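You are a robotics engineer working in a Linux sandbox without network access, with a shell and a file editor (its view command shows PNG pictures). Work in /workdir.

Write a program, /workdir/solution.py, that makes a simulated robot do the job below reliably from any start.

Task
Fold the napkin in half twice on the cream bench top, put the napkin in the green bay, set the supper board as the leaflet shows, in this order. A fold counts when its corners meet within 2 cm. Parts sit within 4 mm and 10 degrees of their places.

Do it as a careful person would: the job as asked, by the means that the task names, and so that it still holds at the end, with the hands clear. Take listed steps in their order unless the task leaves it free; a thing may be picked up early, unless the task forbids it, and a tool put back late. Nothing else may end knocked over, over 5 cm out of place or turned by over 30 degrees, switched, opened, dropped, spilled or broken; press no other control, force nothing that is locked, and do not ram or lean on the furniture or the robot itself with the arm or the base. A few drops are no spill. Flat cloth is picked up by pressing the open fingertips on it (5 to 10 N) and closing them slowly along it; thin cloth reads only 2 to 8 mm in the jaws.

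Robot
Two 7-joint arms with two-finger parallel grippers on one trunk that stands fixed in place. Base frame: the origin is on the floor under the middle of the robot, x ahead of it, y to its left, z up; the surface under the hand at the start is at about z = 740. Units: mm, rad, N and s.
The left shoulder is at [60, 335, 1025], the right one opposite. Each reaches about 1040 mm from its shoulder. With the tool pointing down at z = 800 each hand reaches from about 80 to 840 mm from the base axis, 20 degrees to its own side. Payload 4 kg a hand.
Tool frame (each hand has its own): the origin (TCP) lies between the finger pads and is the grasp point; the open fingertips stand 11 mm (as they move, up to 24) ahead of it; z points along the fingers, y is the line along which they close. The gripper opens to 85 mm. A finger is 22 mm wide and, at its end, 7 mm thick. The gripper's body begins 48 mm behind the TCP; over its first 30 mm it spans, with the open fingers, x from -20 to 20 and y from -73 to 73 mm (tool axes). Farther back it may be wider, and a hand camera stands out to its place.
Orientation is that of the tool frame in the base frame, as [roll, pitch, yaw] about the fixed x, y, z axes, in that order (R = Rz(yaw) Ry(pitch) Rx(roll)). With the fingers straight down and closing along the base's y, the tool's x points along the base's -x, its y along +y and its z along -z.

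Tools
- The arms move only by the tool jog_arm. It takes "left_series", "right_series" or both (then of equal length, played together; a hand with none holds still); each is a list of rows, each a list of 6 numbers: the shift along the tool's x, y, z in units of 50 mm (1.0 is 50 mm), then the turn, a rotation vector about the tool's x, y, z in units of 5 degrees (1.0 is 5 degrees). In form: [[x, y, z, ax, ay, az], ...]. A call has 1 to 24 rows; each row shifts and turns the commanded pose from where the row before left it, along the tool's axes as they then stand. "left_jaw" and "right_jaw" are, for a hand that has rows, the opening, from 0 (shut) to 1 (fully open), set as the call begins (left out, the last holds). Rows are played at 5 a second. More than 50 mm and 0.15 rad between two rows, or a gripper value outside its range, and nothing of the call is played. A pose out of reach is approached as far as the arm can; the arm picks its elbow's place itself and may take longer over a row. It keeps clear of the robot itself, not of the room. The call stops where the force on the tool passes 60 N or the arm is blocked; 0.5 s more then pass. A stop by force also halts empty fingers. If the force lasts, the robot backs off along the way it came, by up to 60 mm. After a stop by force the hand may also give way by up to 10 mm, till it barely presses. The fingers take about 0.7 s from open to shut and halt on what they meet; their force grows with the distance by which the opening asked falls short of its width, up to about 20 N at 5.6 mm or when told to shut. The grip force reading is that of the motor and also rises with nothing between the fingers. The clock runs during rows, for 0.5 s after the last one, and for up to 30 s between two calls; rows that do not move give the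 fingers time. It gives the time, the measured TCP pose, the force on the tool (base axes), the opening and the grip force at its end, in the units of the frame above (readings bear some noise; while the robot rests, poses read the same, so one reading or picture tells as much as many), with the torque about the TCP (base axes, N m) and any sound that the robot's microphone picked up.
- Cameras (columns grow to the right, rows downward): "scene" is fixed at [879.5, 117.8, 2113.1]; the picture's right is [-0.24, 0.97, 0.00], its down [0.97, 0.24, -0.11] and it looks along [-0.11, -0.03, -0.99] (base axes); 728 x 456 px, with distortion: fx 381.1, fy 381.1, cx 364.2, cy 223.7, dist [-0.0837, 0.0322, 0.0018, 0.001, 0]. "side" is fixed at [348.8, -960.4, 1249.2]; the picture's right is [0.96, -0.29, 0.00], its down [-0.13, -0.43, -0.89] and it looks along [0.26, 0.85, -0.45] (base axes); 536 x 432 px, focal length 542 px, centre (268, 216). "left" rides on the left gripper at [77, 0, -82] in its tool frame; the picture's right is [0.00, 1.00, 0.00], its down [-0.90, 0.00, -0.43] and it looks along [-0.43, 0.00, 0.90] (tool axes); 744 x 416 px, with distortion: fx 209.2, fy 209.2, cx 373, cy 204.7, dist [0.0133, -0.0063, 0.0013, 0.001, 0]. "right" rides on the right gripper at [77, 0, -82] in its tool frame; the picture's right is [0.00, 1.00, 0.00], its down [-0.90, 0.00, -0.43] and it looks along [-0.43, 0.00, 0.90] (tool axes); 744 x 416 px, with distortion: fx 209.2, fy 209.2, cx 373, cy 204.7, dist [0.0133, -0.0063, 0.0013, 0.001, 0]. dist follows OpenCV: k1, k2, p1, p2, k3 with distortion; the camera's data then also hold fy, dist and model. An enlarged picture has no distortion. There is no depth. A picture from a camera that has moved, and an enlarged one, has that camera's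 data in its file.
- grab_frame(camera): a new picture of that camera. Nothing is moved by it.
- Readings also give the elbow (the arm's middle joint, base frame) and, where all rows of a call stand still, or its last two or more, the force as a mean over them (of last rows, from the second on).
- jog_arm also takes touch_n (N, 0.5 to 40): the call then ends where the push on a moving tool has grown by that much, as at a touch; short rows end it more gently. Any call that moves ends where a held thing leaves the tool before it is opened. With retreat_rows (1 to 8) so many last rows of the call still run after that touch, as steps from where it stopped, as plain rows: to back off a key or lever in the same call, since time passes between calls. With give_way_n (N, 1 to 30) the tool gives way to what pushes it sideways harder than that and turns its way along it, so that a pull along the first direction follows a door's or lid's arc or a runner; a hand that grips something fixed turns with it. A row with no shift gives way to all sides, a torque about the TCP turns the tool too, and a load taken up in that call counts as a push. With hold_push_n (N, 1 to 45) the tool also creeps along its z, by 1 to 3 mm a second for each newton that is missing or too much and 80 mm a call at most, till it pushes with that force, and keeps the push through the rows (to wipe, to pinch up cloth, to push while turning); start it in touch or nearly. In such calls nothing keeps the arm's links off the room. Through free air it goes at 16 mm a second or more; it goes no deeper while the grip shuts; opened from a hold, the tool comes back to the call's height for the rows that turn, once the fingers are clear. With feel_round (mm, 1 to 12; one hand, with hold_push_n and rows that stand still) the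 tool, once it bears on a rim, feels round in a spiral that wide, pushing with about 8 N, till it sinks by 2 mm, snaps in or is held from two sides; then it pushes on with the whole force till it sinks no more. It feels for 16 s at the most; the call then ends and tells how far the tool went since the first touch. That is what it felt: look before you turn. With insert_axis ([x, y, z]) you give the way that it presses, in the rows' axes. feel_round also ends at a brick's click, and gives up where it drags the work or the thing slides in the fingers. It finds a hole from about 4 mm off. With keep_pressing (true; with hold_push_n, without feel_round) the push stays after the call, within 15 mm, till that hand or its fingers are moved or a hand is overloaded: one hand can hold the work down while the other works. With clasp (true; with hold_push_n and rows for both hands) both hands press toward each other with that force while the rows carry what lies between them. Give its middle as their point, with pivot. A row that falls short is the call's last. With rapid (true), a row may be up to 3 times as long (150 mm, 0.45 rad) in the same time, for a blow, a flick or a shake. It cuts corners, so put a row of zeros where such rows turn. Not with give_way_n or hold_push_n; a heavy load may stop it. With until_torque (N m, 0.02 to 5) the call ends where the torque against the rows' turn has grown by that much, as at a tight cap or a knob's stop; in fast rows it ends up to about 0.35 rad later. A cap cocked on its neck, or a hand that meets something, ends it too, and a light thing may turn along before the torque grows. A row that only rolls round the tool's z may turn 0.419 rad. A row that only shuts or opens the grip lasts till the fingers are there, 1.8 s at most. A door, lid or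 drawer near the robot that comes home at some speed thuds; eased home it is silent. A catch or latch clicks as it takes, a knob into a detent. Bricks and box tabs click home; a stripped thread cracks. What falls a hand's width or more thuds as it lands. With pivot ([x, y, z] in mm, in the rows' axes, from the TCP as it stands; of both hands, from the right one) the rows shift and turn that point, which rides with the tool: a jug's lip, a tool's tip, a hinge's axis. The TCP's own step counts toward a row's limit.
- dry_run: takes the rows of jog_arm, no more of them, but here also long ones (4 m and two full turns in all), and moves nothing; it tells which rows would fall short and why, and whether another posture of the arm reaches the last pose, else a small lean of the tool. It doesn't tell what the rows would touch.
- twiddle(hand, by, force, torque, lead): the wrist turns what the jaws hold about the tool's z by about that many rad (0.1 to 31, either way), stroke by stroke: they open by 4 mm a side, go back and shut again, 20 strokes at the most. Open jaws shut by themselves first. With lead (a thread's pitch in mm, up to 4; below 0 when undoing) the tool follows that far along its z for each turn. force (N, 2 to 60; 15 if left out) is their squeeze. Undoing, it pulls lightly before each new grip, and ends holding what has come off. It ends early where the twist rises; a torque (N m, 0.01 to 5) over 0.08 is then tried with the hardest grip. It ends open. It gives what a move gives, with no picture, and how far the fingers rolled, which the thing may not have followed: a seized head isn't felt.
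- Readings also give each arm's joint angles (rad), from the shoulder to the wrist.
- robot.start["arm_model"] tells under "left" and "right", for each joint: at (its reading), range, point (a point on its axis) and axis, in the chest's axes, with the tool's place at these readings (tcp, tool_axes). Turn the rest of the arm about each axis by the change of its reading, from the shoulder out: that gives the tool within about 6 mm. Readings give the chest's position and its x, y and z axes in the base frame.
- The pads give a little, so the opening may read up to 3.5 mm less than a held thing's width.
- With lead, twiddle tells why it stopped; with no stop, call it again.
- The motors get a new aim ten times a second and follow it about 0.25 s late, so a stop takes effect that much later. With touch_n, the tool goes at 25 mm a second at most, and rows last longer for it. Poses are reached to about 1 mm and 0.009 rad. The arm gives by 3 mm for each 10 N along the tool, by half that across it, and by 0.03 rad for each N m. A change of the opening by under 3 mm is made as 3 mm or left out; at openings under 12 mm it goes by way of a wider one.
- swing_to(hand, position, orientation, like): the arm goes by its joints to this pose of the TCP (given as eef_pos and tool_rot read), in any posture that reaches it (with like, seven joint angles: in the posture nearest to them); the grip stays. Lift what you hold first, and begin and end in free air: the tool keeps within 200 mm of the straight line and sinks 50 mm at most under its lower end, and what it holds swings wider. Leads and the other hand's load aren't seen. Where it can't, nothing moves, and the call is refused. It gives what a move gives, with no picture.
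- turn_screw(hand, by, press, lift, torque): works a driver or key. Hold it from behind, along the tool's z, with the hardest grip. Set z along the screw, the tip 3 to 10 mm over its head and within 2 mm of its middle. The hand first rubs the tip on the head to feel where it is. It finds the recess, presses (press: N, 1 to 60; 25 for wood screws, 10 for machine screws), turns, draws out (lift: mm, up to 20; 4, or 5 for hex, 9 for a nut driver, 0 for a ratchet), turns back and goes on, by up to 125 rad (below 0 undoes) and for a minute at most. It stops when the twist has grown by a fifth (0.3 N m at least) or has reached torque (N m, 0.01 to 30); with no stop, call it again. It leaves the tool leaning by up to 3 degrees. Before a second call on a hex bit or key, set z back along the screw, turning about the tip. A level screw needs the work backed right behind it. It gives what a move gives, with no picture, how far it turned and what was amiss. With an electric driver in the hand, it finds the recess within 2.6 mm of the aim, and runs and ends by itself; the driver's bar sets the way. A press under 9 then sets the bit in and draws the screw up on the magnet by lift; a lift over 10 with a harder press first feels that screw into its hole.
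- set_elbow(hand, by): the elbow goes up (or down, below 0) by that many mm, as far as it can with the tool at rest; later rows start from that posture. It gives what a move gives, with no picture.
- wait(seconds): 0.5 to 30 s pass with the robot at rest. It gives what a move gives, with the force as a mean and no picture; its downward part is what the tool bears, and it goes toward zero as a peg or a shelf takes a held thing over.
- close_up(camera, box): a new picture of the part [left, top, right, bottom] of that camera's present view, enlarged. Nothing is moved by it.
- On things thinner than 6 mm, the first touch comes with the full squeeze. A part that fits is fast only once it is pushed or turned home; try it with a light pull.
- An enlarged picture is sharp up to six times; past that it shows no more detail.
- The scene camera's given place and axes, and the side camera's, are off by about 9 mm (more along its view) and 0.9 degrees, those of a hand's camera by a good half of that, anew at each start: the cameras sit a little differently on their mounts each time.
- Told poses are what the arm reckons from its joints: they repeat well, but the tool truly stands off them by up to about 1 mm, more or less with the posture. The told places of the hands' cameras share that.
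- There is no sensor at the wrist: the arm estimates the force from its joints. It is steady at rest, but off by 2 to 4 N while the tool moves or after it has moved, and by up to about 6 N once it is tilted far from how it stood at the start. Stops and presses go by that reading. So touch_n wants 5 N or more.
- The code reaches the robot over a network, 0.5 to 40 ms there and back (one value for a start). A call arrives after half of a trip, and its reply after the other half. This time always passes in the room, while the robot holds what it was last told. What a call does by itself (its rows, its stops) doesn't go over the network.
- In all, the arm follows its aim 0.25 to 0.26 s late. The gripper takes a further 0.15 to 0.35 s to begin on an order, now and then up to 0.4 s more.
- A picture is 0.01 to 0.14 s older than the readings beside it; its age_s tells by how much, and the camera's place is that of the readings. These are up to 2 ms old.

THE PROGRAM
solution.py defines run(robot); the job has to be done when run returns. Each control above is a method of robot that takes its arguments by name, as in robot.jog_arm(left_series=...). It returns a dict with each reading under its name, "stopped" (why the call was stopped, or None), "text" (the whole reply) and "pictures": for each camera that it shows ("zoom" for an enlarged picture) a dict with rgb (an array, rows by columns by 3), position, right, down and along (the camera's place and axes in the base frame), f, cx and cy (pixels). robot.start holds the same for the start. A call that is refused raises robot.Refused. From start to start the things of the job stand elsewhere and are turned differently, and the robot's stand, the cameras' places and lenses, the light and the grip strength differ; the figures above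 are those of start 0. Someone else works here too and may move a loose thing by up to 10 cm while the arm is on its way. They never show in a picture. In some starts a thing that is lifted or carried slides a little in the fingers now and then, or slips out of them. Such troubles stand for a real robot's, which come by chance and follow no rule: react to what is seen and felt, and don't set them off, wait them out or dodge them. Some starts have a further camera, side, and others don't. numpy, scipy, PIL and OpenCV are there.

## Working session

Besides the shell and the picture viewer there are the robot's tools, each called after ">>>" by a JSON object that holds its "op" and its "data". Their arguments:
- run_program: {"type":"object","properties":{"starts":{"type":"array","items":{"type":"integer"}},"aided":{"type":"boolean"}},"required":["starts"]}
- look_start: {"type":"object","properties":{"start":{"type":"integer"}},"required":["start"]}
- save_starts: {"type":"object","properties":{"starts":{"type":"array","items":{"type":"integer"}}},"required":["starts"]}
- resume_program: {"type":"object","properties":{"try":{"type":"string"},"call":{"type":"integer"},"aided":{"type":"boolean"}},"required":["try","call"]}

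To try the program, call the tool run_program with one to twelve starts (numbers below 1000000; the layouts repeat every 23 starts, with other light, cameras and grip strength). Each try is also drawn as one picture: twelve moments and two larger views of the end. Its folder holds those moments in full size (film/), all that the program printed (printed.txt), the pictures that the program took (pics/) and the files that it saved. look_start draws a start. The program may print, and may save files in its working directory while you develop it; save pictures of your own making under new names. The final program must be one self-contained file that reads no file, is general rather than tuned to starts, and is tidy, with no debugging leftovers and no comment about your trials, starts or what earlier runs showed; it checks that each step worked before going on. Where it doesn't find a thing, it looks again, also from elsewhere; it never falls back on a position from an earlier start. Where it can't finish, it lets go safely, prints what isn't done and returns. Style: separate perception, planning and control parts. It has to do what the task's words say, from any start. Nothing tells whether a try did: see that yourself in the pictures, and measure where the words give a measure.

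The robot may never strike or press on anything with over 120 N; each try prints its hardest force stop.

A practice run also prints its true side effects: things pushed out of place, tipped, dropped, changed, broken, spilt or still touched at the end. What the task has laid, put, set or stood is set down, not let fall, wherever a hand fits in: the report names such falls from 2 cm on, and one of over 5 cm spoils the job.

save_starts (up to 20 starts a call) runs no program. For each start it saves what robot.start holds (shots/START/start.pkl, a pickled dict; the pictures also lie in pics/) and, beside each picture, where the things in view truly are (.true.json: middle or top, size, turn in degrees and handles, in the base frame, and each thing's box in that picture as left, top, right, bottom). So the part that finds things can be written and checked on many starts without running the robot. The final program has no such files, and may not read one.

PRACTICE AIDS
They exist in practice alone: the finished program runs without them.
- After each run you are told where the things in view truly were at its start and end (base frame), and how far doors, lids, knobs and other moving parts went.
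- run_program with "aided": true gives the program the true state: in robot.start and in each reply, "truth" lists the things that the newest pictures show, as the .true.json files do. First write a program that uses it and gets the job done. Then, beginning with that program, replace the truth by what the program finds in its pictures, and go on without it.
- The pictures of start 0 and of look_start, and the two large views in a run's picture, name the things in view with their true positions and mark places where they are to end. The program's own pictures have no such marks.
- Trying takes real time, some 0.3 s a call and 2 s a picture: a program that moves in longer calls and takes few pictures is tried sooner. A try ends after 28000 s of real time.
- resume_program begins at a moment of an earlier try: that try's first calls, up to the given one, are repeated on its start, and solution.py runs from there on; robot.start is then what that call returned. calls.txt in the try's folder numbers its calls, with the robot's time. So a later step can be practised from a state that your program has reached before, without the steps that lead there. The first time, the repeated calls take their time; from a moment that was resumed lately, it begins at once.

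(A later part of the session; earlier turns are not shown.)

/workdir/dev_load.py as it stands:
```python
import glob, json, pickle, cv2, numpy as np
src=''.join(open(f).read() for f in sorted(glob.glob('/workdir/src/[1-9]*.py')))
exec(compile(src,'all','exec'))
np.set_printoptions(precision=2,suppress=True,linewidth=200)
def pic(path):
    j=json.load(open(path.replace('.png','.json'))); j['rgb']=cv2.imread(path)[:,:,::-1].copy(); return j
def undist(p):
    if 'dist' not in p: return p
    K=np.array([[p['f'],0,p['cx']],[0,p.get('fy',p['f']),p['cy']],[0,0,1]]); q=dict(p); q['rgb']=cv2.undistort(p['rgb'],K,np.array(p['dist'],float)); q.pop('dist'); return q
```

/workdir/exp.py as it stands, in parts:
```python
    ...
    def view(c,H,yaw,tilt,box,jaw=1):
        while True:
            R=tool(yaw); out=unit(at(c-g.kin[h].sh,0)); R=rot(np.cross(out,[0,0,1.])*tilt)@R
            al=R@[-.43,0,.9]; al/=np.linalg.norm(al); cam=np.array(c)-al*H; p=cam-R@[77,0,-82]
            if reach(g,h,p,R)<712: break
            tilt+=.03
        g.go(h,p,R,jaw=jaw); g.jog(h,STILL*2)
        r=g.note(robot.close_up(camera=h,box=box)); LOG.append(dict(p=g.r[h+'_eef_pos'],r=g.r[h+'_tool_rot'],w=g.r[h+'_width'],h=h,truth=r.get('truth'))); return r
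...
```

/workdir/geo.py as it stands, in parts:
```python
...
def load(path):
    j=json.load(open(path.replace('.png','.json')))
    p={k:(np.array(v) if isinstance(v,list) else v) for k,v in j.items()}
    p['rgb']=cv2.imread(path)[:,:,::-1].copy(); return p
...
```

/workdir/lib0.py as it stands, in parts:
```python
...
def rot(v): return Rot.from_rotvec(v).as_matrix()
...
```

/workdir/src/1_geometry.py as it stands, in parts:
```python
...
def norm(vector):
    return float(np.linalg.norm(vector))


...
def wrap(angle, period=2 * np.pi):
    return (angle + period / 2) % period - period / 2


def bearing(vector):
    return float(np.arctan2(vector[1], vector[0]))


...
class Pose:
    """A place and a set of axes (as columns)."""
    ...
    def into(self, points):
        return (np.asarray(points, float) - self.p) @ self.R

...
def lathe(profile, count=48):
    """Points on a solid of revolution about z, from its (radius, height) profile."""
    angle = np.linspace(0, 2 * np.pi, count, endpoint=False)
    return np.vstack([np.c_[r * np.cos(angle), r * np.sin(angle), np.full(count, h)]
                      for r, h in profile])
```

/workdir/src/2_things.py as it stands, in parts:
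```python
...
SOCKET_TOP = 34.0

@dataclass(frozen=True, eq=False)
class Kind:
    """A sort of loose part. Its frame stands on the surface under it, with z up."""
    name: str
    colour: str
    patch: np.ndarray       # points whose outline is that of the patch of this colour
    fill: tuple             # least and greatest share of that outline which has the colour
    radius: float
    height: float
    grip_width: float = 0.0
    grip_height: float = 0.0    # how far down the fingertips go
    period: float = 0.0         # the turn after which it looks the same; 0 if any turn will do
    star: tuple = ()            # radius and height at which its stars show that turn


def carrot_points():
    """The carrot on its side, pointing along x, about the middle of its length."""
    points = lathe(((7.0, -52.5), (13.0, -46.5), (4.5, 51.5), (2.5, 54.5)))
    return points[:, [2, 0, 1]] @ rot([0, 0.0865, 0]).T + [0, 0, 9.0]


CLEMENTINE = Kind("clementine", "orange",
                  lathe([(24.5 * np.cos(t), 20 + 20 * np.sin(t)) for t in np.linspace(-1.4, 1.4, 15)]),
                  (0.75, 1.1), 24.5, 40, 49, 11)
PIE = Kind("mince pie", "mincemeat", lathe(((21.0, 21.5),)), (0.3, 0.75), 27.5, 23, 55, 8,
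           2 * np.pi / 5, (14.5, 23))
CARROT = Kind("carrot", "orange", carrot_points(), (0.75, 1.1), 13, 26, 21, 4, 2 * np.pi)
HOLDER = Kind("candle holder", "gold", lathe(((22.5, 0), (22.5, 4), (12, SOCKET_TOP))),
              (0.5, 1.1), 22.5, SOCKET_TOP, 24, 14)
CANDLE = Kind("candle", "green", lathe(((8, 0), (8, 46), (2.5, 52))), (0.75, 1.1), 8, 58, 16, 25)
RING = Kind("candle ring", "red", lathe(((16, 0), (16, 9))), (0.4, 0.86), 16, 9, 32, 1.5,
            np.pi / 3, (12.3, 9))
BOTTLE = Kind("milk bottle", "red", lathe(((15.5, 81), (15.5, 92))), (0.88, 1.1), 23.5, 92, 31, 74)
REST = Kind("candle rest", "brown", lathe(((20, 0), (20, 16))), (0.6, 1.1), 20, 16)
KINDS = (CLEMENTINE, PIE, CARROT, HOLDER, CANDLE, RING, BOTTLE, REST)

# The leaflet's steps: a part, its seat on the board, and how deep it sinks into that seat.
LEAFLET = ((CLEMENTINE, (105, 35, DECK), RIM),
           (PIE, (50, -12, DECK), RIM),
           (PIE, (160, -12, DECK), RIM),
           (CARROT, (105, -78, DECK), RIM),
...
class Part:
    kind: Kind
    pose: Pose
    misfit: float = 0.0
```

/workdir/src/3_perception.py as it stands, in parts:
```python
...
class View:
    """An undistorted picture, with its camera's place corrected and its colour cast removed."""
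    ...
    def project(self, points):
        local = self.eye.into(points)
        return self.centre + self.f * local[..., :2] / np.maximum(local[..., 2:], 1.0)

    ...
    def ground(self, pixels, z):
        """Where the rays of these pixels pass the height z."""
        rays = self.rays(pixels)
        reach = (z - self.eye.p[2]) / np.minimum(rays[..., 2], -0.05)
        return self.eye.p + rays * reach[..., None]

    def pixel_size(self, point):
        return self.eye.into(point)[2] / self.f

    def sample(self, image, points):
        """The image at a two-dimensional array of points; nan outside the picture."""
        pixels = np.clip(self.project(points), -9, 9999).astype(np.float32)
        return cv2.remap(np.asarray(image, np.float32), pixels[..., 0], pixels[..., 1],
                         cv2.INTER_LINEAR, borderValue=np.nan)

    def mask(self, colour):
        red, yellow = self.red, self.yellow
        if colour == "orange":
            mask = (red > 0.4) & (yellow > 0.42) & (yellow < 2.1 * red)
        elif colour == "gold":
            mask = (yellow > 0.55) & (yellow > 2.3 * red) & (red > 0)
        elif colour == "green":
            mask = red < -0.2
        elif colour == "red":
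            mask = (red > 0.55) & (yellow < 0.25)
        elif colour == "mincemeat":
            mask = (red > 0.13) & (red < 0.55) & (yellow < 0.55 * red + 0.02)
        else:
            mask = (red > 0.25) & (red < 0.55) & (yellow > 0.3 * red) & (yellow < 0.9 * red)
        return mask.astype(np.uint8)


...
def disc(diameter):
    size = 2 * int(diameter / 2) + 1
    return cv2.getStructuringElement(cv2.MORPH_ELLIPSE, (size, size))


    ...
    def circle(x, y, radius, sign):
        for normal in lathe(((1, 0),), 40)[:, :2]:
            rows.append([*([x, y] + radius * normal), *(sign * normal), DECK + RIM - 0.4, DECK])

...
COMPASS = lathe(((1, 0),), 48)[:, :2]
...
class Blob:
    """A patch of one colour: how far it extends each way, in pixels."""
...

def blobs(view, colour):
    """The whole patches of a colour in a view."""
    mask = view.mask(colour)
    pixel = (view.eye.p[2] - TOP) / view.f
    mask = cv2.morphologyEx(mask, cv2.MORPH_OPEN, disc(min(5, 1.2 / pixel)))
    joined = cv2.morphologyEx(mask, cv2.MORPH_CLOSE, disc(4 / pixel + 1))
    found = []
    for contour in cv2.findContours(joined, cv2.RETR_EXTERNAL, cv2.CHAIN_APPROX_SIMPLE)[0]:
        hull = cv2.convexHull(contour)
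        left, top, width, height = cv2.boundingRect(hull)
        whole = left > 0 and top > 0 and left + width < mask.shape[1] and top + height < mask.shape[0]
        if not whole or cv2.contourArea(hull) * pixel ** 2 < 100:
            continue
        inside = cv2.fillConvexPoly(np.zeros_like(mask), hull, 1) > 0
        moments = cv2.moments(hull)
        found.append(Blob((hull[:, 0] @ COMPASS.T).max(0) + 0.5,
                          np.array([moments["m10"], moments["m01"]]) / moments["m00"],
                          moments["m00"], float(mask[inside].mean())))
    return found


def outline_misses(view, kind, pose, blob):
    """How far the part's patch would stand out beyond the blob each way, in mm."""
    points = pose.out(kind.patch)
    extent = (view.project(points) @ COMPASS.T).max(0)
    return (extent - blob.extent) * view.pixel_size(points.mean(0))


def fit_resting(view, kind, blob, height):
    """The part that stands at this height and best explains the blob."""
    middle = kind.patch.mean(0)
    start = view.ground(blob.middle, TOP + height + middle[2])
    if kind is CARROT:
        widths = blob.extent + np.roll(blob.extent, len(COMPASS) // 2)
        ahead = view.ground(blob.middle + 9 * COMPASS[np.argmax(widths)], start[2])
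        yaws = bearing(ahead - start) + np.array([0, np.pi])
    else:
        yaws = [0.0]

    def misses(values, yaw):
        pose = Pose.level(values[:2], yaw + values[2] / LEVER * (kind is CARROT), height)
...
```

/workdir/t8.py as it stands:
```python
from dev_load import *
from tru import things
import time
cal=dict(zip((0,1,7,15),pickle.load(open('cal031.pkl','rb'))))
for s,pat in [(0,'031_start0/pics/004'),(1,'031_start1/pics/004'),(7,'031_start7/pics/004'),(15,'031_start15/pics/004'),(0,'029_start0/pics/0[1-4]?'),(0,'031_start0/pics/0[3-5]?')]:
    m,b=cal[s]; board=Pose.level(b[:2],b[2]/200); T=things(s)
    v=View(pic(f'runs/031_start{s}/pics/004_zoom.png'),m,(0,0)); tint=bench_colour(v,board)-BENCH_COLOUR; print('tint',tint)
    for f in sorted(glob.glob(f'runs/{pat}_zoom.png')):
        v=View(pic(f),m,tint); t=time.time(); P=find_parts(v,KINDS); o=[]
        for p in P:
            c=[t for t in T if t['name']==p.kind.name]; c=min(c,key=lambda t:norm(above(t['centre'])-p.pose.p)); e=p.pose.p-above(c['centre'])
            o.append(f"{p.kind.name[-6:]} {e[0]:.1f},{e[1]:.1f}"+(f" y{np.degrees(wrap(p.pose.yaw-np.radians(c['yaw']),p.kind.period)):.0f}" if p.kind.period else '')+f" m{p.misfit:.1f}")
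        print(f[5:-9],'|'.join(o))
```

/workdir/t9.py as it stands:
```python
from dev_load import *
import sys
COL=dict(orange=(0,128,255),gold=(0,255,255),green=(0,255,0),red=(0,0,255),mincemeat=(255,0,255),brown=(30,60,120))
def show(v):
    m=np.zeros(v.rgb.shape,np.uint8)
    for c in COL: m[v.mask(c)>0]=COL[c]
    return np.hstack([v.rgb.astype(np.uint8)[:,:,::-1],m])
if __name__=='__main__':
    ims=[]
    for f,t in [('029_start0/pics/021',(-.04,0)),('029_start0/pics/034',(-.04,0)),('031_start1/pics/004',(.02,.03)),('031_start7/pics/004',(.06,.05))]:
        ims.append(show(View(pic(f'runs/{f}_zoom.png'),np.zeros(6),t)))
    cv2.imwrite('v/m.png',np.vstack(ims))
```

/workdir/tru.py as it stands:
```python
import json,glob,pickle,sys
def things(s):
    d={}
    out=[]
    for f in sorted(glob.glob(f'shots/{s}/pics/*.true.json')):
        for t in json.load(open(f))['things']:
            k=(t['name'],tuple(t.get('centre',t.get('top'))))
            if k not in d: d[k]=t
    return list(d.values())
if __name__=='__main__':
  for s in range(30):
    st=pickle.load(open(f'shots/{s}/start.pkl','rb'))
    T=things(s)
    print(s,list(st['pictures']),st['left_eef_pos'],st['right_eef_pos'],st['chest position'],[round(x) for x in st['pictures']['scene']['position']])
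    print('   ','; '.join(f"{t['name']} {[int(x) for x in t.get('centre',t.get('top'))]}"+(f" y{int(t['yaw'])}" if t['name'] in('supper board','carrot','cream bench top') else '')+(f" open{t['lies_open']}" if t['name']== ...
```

View /workdir/v/m.png

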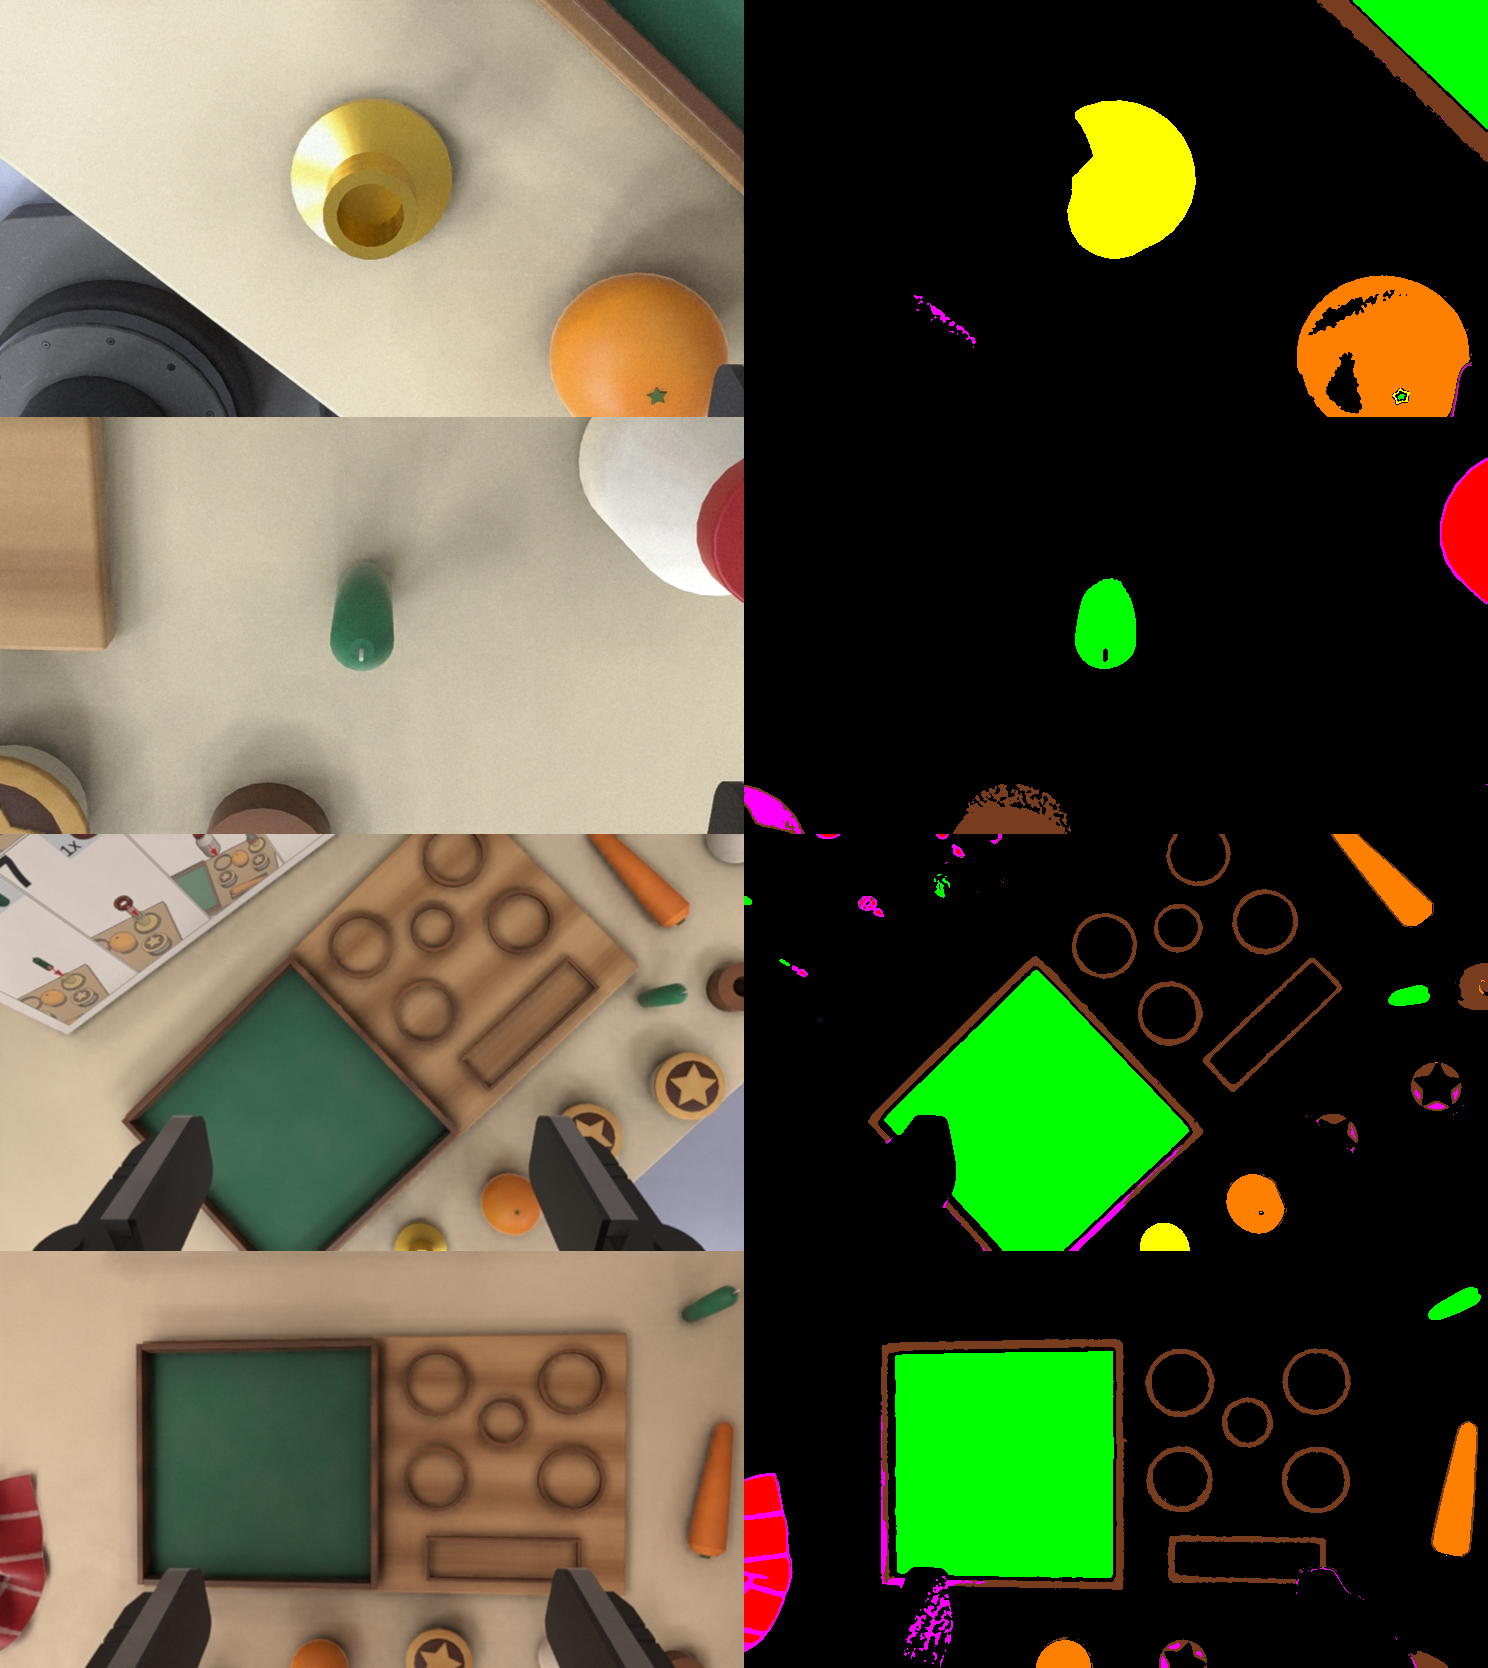

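```bash
cd /workdir; python3 - <<'EOF'
s=open('src/2_things.py').read()
a=s.index('@dataclass(frozen=True, eq=False)'); b=s.index("# The leaflet's steps")
s=s[:a]+'''@dataclass(frozen=True, eq=False)
class Kind:
    """A sort of loose part. Its frame stands on the surface under it, with z up."""
    name: str
    colour: str
    fill: tuple             # least and greatest share of its coloured patch that has the colour
    pieces: tuple           # convex sets of points whose outlines show; the first is that patch
    radius: float
    height: float
    grip_width: float = 0.0
    grip_height: float = 0.0    # how far down the fingertips go
    period: float = 0.0         # the turn after which it looks the same; 0 if any turn will do
    star: tuple = ()            # radius, height and bearing of a point of its stars


def turned(*profiles):
    return tuple(lathe(profile) for profile in profiles)


def carrot_points():
    """The carrot on its side, pointing along x, about the middle of its length."""
    points = lathe(((7.0, -51.0), (12.8, -45.0), (4.5, 53.0), (2.5, 56.0)))
    return points[:, [2, 0, 1]] @ rot([0, 0.0865, 0]).T + [0, 0, 9.0]


CLEMENTINE = Kind("clementine", "orange", (0.7, 1.1),
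                  turned([(24.5 * np.cos(t), 20 + 20 * np.sin(t)) for t in np.linspace(-1.4, 1.4, 21)]),
                  24.5, 40, 49, 11)
PIE = Kind("mince pie", "brown", (0.25, 0.8),
           turned([(21, 21.5)], [(26.5, 17), (27.5, 19), (26.5, 21)]),
           27.5, 23, 55, 8, 2 * np.pi / 5, (14.5, 23, np.pi / 2))
CARROT = Kind("carrot", "orange", (0.7, 1.1), (carrot_points(),), 13, 26, 21, 4, 2 * np.pi)
HOLDER = Kind("candle holder", "gold", (0.5, 1.1),
              turned([(22.5, 0), (22.5, 4), (12, SOCKET_TOP)], [(12, SOCKET_TOP)], [(8.5, SOCKET_TOP)],
                     [(12, 16), (12, SOCKET_TOP)]),
              22.5, SOCKET_TOP, 24, 14)
CANDLE = Kind("candle", "green", (0.7, 1.1), turned([(8, 0), (8, 46), (2.5, 52)]), 8, 58, 16, 25)
RING = Kind("candle ring", "red", (0.35, 0.88), turned([(16, 0), (16, 9)], [(8.6, 9)]),
            16, 9, 32, 1.5, np.pi / 3, (12.3, 9, 0))
BOTTLE = Kind("milk bottle", "red", (0.88, 1.1),
              turned([(15.5, 81), (15.5, 92)], [(23.5, 0), (23.5, 56)]), 23.5, 92, 31, 74)
REST = Kind("candle rest", "brown", (0.6, 1.1), turned([(20, 0), (20, 16)], [(8.5, 16)]), 20, 16)
KINDS = (CLEMENTINE, PIE, CARROT, HOLDER, CANDLE, RING, BOTTLE, REST)

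'''+s[b:]
s=s.replace("    misfit: float = 0.0\n","    support: float = 0.0    # the share of its outlines that the picture bears out\n")
open('src/2_things.py','w').write(s)
s=open('src/3_perception.py').read()
a=s.index('        if colour == "orange":'); b=s.index('        return mask.astype(np.uint8)')
s=s[:a]+'''        if colour == "orange":
            mask = (red > 0.36) & (yellow > 0.4) & (yellow < 2.3 * red) & (red + yellow > 0.9)
        elif colour == "gold":
            mask = (yellow > 0.45) & (yellow > 2.4 * red) & (red > 0)
        elif colour == "green":
            mask = red < -0.15
        elif colour == "red":
            mask = (red > 0.55) & (yellow < 0.25)
        else:
            mask = (red > 0.2) & (red < 0.55) & (yellow < 0.95 * red) & (yellow > -0.12)
'''+s[b:]
a=s.index('def blobs(view')
s=s[:a]+'''def blobs(view, colour):
    """The patches of a colour in a view."""
    mask = view.mask(colour)
    pixel = (view.eye.p[2] - TOP) / view.f
    mask = cv2.morphologyEx(mask, cv2.MORPH_OPEN, disc(min(5, 1.2 / pixel)))
    joined = cv2.morphologyEx(mask, cv2.MORPH_CLOSE, disc(4.5 / pixel + 1))
    contours, family = cv2.findContours(joined, cv2.RETR_CCOMP, cv2.CHAIN_APPROX_SIMPLE)
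    found = []
    for index, contour in enumerate(contours):
        hull = cv2.convexHull(contour)
        if family[0, index, 3] >= 0 or cv2.contourArea(hull) * pixel ** 2 < 80:
            continue
        inside = cv2.fillConvexPoly(np.zeros_like(mask), hull, 1) > 0
        moments = cv2.moments(hull)
        found.append(Blob((hull[:, 0] @ COMPASS.T).max(0) + 0.5,
                          np.array([moments["m10"], moments["m01"]]) / moments["m00"],
                          moments["m00"], float(mask[inside].mean())))
    return found


def nudged(kind, pose, motions, amounts):
    """The pose after so much of each motion: a shift and a turn about the part's middle."""
    twist = amounts @ motions
    middle, turn = pose.out(kind.pieces[0].mean(0)), rot(twist[3:] / 50)
    return Pose(middle + turn @ (pose.p - middle) + twist[:3], turn @ pose.R)


def fit_blob(view, kind, pose, blob, motions):
    """Moves a part till its patch holds the blob snugly. Returns the pose and the misfit."""
    scale = view.pixel_size(pose.out(kind.pieces[0].mean(0)))

    def misses(amounts):
        points = nudged(kind, pose, motions, amounts).out(kind.pieces[0])
        beyond = ((view.project(points) @ COMPASS.T).max(0) - blob.extent) * scale
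        return np.r_[np.where(beyond > 0, np.log1p(np.abs(beyond)), beyond), 0.01 * amounts]

    fit = least_squares(misses, np.zeros(len(motions)), max_nfev=20)
    return nudged(kind, pose, motions, fit.x), float(np.mean(np.abs(fit.fun)))


def outline(view, points, count=60):
    """Evenly spaced points on the outline of a convex set, and its outward normals there."""
    pixels = view.project(points)
    ring = cv2.convexHull(pixels.astype(np.float32), returnPoints=False)[:, 0]
    ring = np.r_[ring, ring[0]]
    sides = np.diff(pixels[ring], axis=0)
    ends = np.r_[0, np.cumsum(np.linalg.norm(sides, axis=1) + 1e-9)]
    spots = (np.arange(count) + 0.5) / count * ends[-1]
    side = np.searchsorted(ends, spots) - 1
    share = ((spots - ends[side]) / np.diff(ends)[side])[:, None]
    normals = sides[side][:, ::-1] * [1, -1] / np.diff(ends)[side, None]
    return points[ring[side]] * (1 - share) + points[ring[side + 1]] * share, normals


def snap_outlines(view, kind, pose, reach):
    """Points of the part's outlines, their normals, and the strongest edge near each."""
    points, normals = map(np.vstack, zip(*(outline(view, pose.out(piece)) for piece in kind.pieces)))
    scale = view.pixel_size(points.mean(0))
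    steps, step = np.linspace(-1, 1, 25, retstep=True)
    span = max(reach / scale, 2.5) + 1
    probes = (view.project(points)[:, None] + normals[:, None] * span * steps[:, None]).astype(np.float32)
    half = max(1, int(round(1 / (span * step))))
    change = 0
    for image in (view.light, view.red, view.yellow):
        profile = cv2.remap(image, probes[..., 0], probes[..., 1], cv2.INTER_LINEAR, borderValue=np.nan)
        change = change + np.nan_to_num(profile[:, 2 * half:] - profile[:, :-2 * half]) ** 2
    change = np.sqrt(change)
    index = change[:, 1:-1].argmax(1) + 1
    before, peak, after = (change[np.arange(len(change)), index + k] for k in (-1, 0, 1))
    fine = np.clip((before - after) / (2 * (before - 2 * peak + after) - 1e-9), -1, 1)
    found = (peak > 0.045) & (peak >= np.maximum(before, after))
    pixels = view.project(points) + normals * (span * (steps[index + half] + fine * step))[:, None]
    return pose.into(points[found]), normals[found], pixels[found], len(points)


def fit_outlines(view, kind, pose, motions, reaches=(2.5, 1.5, 1.0)):
    """Moves a part till its outlines lie on the picture's edges."""
    scale = view.pixel_size(pose.out(kind.pieces[0].mean(0)))
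    support = 0.0
    for reach in reaches:
        local, normals, pixels, count = snap_outlines(view, kind, pose, reach)
        if len(local) < 15:
            return Part(kind, pose)

        def misses(amounts):
            points = nudged(kind, pose, motions, amounts).out(local)
            return np.r_[((view.project(points) - pixels) * normals).sum(1) * scale, 0.02 * amounts]

        fit = least_squares(misses, np.zeros(len(motions)), loss="cauchy",
                            f_scale=max(reach / 4, scale / 2), max_nfev=12)
        pose = nudged(kind, pose, motions, fit.x)
        support = np.sum(np.abs(fit.fun[:len(local)]) < 0.4 + 0.7 * scale) / count
    return Part(kind, pose, float(support))


def star_turn(view, kind, pose):
    """The turn of a starred part about its z that its stars show, and how clearly they do."""
    radius, height, point = kind.star
    circles = lathe([(radius + offset, height) for offset in (-1, 0, 1)], 120).reshape(3, 120, 3)
    level = view.sample(view.yellow, pose.out(circles)).mean(0)
    if np.isnan(level).mean() > 0.3:
        return 0.0, 0.0
    count = round(2 * np.pi / kind.period)
    wave = np.nan_to_num(level - np.nanmean(level)) @ np.exp(2j * np.pi * count * np.arange(120) / 120)
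    return wrap(np.angle(wave) / count - point, kind.period), abs(wave) / 60


def resting_motions(kind):
    return np.eye(6)[[0, 1, 5] if kind is CARROT else [0, 1]]


def find_parts(view, kinds, height=0.0):
    """The parts of these kinds that rest the right way up at this height, best seen first."""
    found = []
    for kind in kinds:
        patch, motions = kind.pieces[0], resting_motions(kind)
        for blob in blobs(view, kind.colour):
            spot = view.ground(blob.middle, TOP + height + patch[:, 2].mean())
            yaws = [0.0]
            if kind is CARROT:
                widths = blob.extent + np.roll(blob.extent, len(COMPASS) // 2)
                ahead = view.ground(blob.middle + 9 * COMPASS[np.argmax(widths)], spot[2])
                yaws = bearing(ahead - spot) + np.array([0, np.pi])
            guesses = [Pose.level(spot, yaw, height) for yaw in yaws]
            model = view.project(guesses[0].out(patch)).astype(np.float32)
            share = blob.area / max(cv2.contourArea(cv2.convexHull(model)), 1)
            if not (kind.fill[0] <= blob.fill <= kind.fill[1] and 0.5 < share < 1.35):
                continue
            pose, misfit = min((fit_blob(view, kind, guess, blob, motions) for guess in guesses),
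                               key=lambda pair: pair[1])
            if misfit > 1.0 + 0.5 * view.pixel_size(spot):
                continue
            part = fit_outlines(view, kind, pose, motions)
            if kind.star:
                turn, clarity = star_turn(view, kind, part.pose)
                part.pose = Pose.level(part.pose.p, turn, height)
                part.support *= clarity > 0.07
            if part.support > 0.4:
                found.append(part)
    return sorted(found, key=lambda part: -part.support)


'''
open('src/3_perception.py','w').write(s)
EOF
sed -i 's/m{p.misfit:.1f}/s{p.support:.2f}/' t8.py; sed -i 's/mincemeat=(255,0,255),//' t9.py; time python3 t8.py
```

```text
tint [-0.04  0.  ]
031_start0/pics/004 e ring 1.6,0.0 y-0 s0.98|carrot -3.3,-2.3 y-2 s0.63|entine 1.2,-0.7 s0.55
tint [0.02 0.03]
031_start1/pics/004 ce pie -0.9,0.5 y-0 s0.80|carrot -3.6,-2.4 y1 s0.60|entine 1.8,-0.8 s0.48|e rest -0.4,-1.0 s0.47
tint [0.06 0.05]
031_start7/pics/004 carrot -3.6,-0.3 y-2 s0.67|candle -1.4,0.5 s0.43
tint [0.02 0.02]
031_start15/pics/004 
tint [-0.04  0.  ]
029_start0/pics/010 carrot -3.3,-2.6 y-2 s0.65
029_start0/pics/014 
029_start0/pics/017 candle 0.3,-0.1 s0.82|bottle -0.4,-0.5 s0.66
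029_start0/pics/021 holder 0.6,-0.5 s0.79|entine -0.2,-0.4 s0.47
029_start0/pics/024 entine 0.4,-0.6 s0.62
029_start0/pics/027 ce pie -0.8,-0.9 y-1 s1.00
029_start0/pics/031 ce pie -0.7,-0.4 y0 s1.00|e rest -0.4,-0.3 s0.97
029_start0/pics/034 candle -0.1,0.3 s0.92
029_start0/pics/038 e ring 0.5,-0.4 y-0 s0.89
029_start0/pics/041 carrot -3.2,-2.1 y-1 s0.68
029_start0/pics/045 e rest -0.1,-0.5 s0.98|ce pie -0.3,0.1 y-1 s0.66
tint [-0.04  0.  ]
031_start0/pics/031 e ring -0.2,-0.3 y-1 s0.95|holder -0.5,-0.6 s0.75
031_start0/pics/034 entine -1.1,-0.1 s0.63|holder -0.3,-0.3 s0.42
031_start0/pics/038 ce pie 0.3,0.5 y-1 s0.74
031_start0/pics/041 ce pie 0.5,0.6 y0 s0.73
031_start0/pics/045 candle 0.7,0.7 s0.92|carrot -4.1,-0.6 y0 s0.48
031_start0/pics/048 e ring -0.3,-0.2 y-0 s0.94
031_start0/pics/052 
real	0m2.808s
user	0m2.839s
sys	0m0.111s
```

```bash
cd /workdir; cat > t10.py <<'EOF'
from dev_load import *
from tru import things
cal=dict(zip((0,1,7,15),pickle.load(open('cal031.pkl','rb')))); T=things(0); ims=[]
for f,k in [('029_start0/pics/041',CARROT),('031_start0/pics/052',CARROT),('029_start0/pics/024',CLEMENTINE),('031_start0/pics/034',CLEMENTINE),('031_start0/pics/038',PIE),('031_start0/pics/031',HOLDER),('031_start0/pics/027',BOTTLE),('029_start0/pics/017',BOTTLE)]:
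    v=View(pic(f'runs/{f}_zoom.png'),cal[0][0],(-.04,0)); t=min([t for t in T if t['name']==k.name],key=lambda t:norm(v.project(t['centre'])-[372,208]))
    pose=Pose.level(t['centre'],np.radians(t['yaw'])); im=v.rgb.astype(np.uint8)[:,:,::-1].copy()
    if k is not CARROT: pose=fit_outlines(v,k,pose,resting_motions(k)).pose
    for pc in k.pieces:
        for q in v.project(outline(v,pose.out(pc),90)[0]): cv2.circle(im,(int(q[0]*16),int(q[1]*16)),14,(255,0,0),-1,cv2.LINE_AA,4)
    ims.append(im[:,182:562])
cv2.imwrite('v/m.png',np.vstack([np.hstack(ims[:4]),np.hstack(ims[4:])]))
EOF
python3 t10.py
```

```text
(no output)
```

View /workdir/v/m.png

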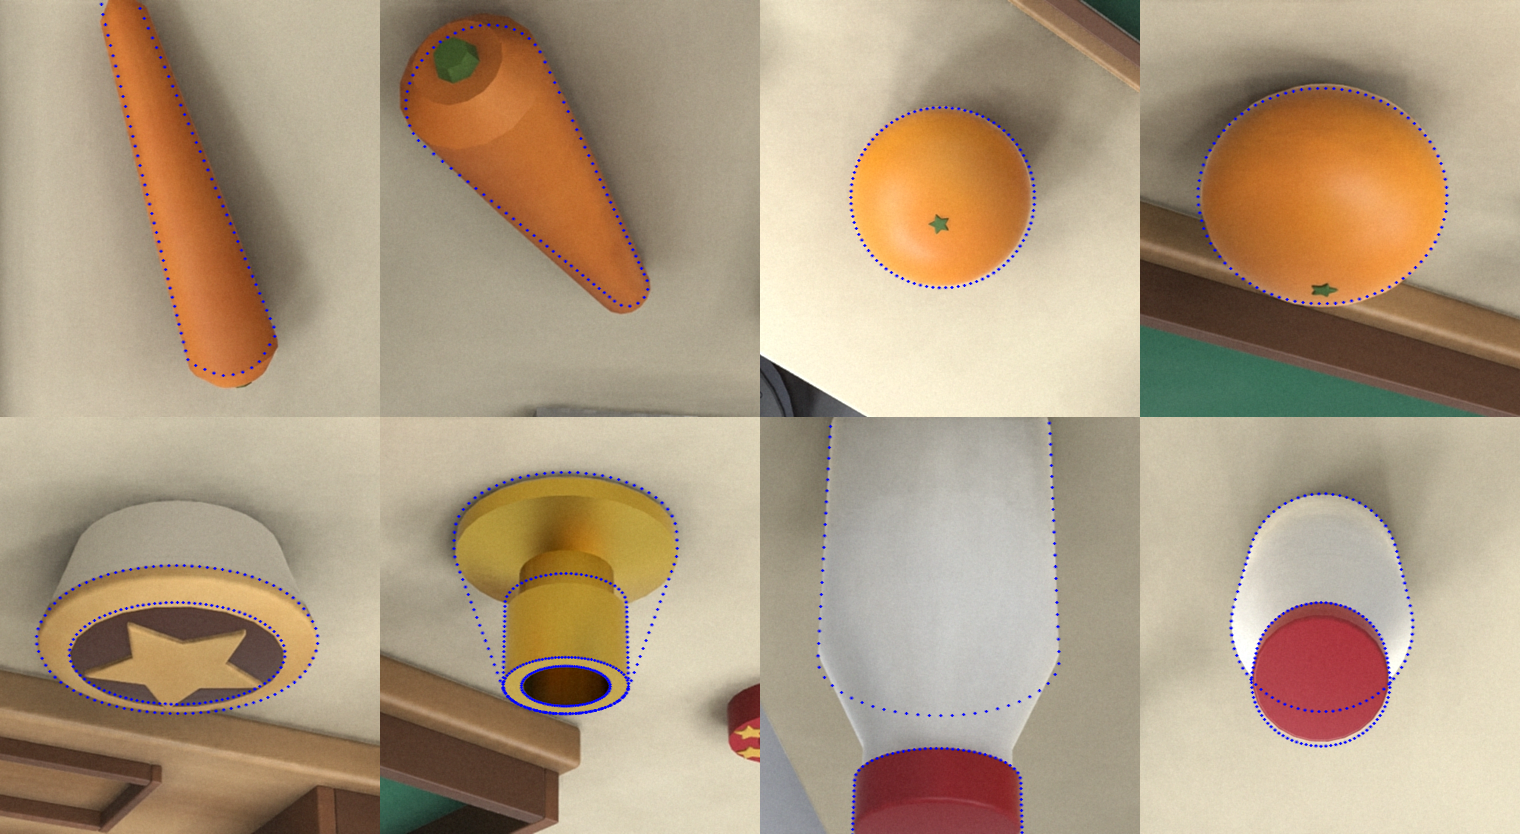

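```bash
cd /workdir; cat > t11.py <<'EOF'
from dev_load import *
from tru import things
cal=dict(zip((0,1,7,15),pickle.load(open('cal031.pkl','rb')))); T=things(0)
def carrot(p):
    pts=lathe(((p[0],p[1]),(p[2],p[3]),(p[4],p[5]),(p[6],p[7])))
    return (pts[:,[2,0,1]]@rot([0,np.arctan((p[2]-p[4])/(p[5]-p[3])),0]).T+[0,0,p[8]],)
M={CARROT:(carrot,[7.5,-54,13,-48,5,50,3,55,9],['029_start0/pics/041','031_start0/pics/052','029_start0/pics/010','031_start0/pics/007','031_start0/pics/004','031_start0/pics/045']),
CLEMENTINE:(lambda p:turned([(p[0]*np.cos(t),p[2]+p[1]*np.sin(t)) for t in np.linspace(-1.4,1.4,21)]),[24,21,19.5],['029_start0/pics/024','031_start0/pics/034','031_start0/pics/004','029_start0/pics/021']),
PIE:(lambda p:turned([(p[0],p[1])],[(p[2],p[3]),(p[4],p[5]),(p[6],p[7])]),[21,22,27,17.5,27.5,19.5,26.5,21.5],['029_start0/pics/027','031_start0/pics/038']),
HOLDER:(lambda p:turned([(p[0],p[1]),(p[0],p[2])],[(p[3],p[4])],[(p[5],p[4])],[(p[3],p[6]),(p[3],p[4])]),[22.5,.3,4,12,34,8.5,18],['029_start0/pics/021','031_start0/pics/031','031_start0/pics/034']),
CANDLE:(lambda p:turned([(p[0],p[1]),(p[0],p[2]),(p[3],p[4])]),[8,0,46,2.5,52],['029_start0/pics/034','031_start0/pics/045','029_start0/pics/017']),
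RING:(lambda p:turned([(p[0],p[1]),(p[0],p[2])],[(p[3],p[2])]),[16,0,9,8.6],['029_start0/pics/038','031_start0/pics/048','031_start0/pics/031']),
BOTTLE:(lambda p:turned([(p[0],p[1]),(p[0],p[2]-1),(p[0]-1,p[2])],[(p[3],0),(p[3],p[4])]),[15.3,81,92,23.5,56],['029_start0/pics/017','031_start0/pics/027'])}
for k,(fn,p0,fs) in M.items():
    vs=[View(pic(f'runs/{f}_zoom.png'),cal[0][0],(-.04,0)) for f in fs]
    t=min([t for t in T if t['name']==k.name],key=lambda t:norm(vs[0].project(t['centre'])-[372,208])); x=np.r_[0,0,0,p0]; x0=x.copy()
    P=lambda x:Pose.level(np.array(t['centre'][:2])+x[:2],np.radians(t['yaw'])+x[2]/50)
    for reach in (2.5,1.5,1,1):
        kk=replace(k,pieces=fn(x[3:])); S=[snap_outlines(v,kk,P(x),reach) for v in vs]
        # piece of each sample
        def res(y):
            pcs=fn(y[3:]); o=[]
            for v,(loc,n,q,c),ix in zip(vs,S,I):
                e=np.zeros(len(n))
                for j,pc in enumerate(pcs): e[ix==j]=(v.project(P(y).out(pc))@n[ix==j].T).max(0)-(q*n).sum(1)[ix==j]
                o.append(e*v.pixel_size(P(y).p))
            return np.r_[np.concatenate(o),.3*(y-x0)]
        I=[]
        for v,(loc,n,q,c) in zip(vs,S):
            I.append(np.argmin([abs((v.project(P(x).out(pc))@n.T).max(0)-(v.project(P(x).out(loc))*n).sum(1)) for pc in fn(x[3:])],0))
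        r=least_squares(res,x,loss='cauchy',f_scale=.3); x=r.x
    print(k.name,x.round(1).tolist(),np.median(abs(r.fun)).round(2))
EOF
python3 t11.py
```

```text
carrot [-0.8, -0.2, -0.4, 6.9, -54.2, 13.0, -47.0, 6.1, 49.2, 2.6, 54.5, 9.3] 0.17
clementine [0.0, 0.2, 0.1, 23.8, 21.6, 19.0] 0.28
mince pie [-0.6, -0.7, -0.1, 20.6, 22.8, 27.0, 18.0, 27.3, 19.7, 26.3, 20.2] 0.15
candle holder [0.2, -0.3, 0.2, 22.2, 0.6, 4.8, 11.8, 33.7, 8.1, 17.6] 0.16
candle [-0.3, 0.5, 0.5, 7.7, 0.5, 45.6, 3.3, 51.5] 0.16
candle ring [0.1, -0.1, 0.0, 15.7, -0.2, 8.8, 8.6] 0.14
milk bottle [0.0, -0.4, -0.0, 15.2, 81.5, 91.6, 23.3, 55.6] 0.1
```

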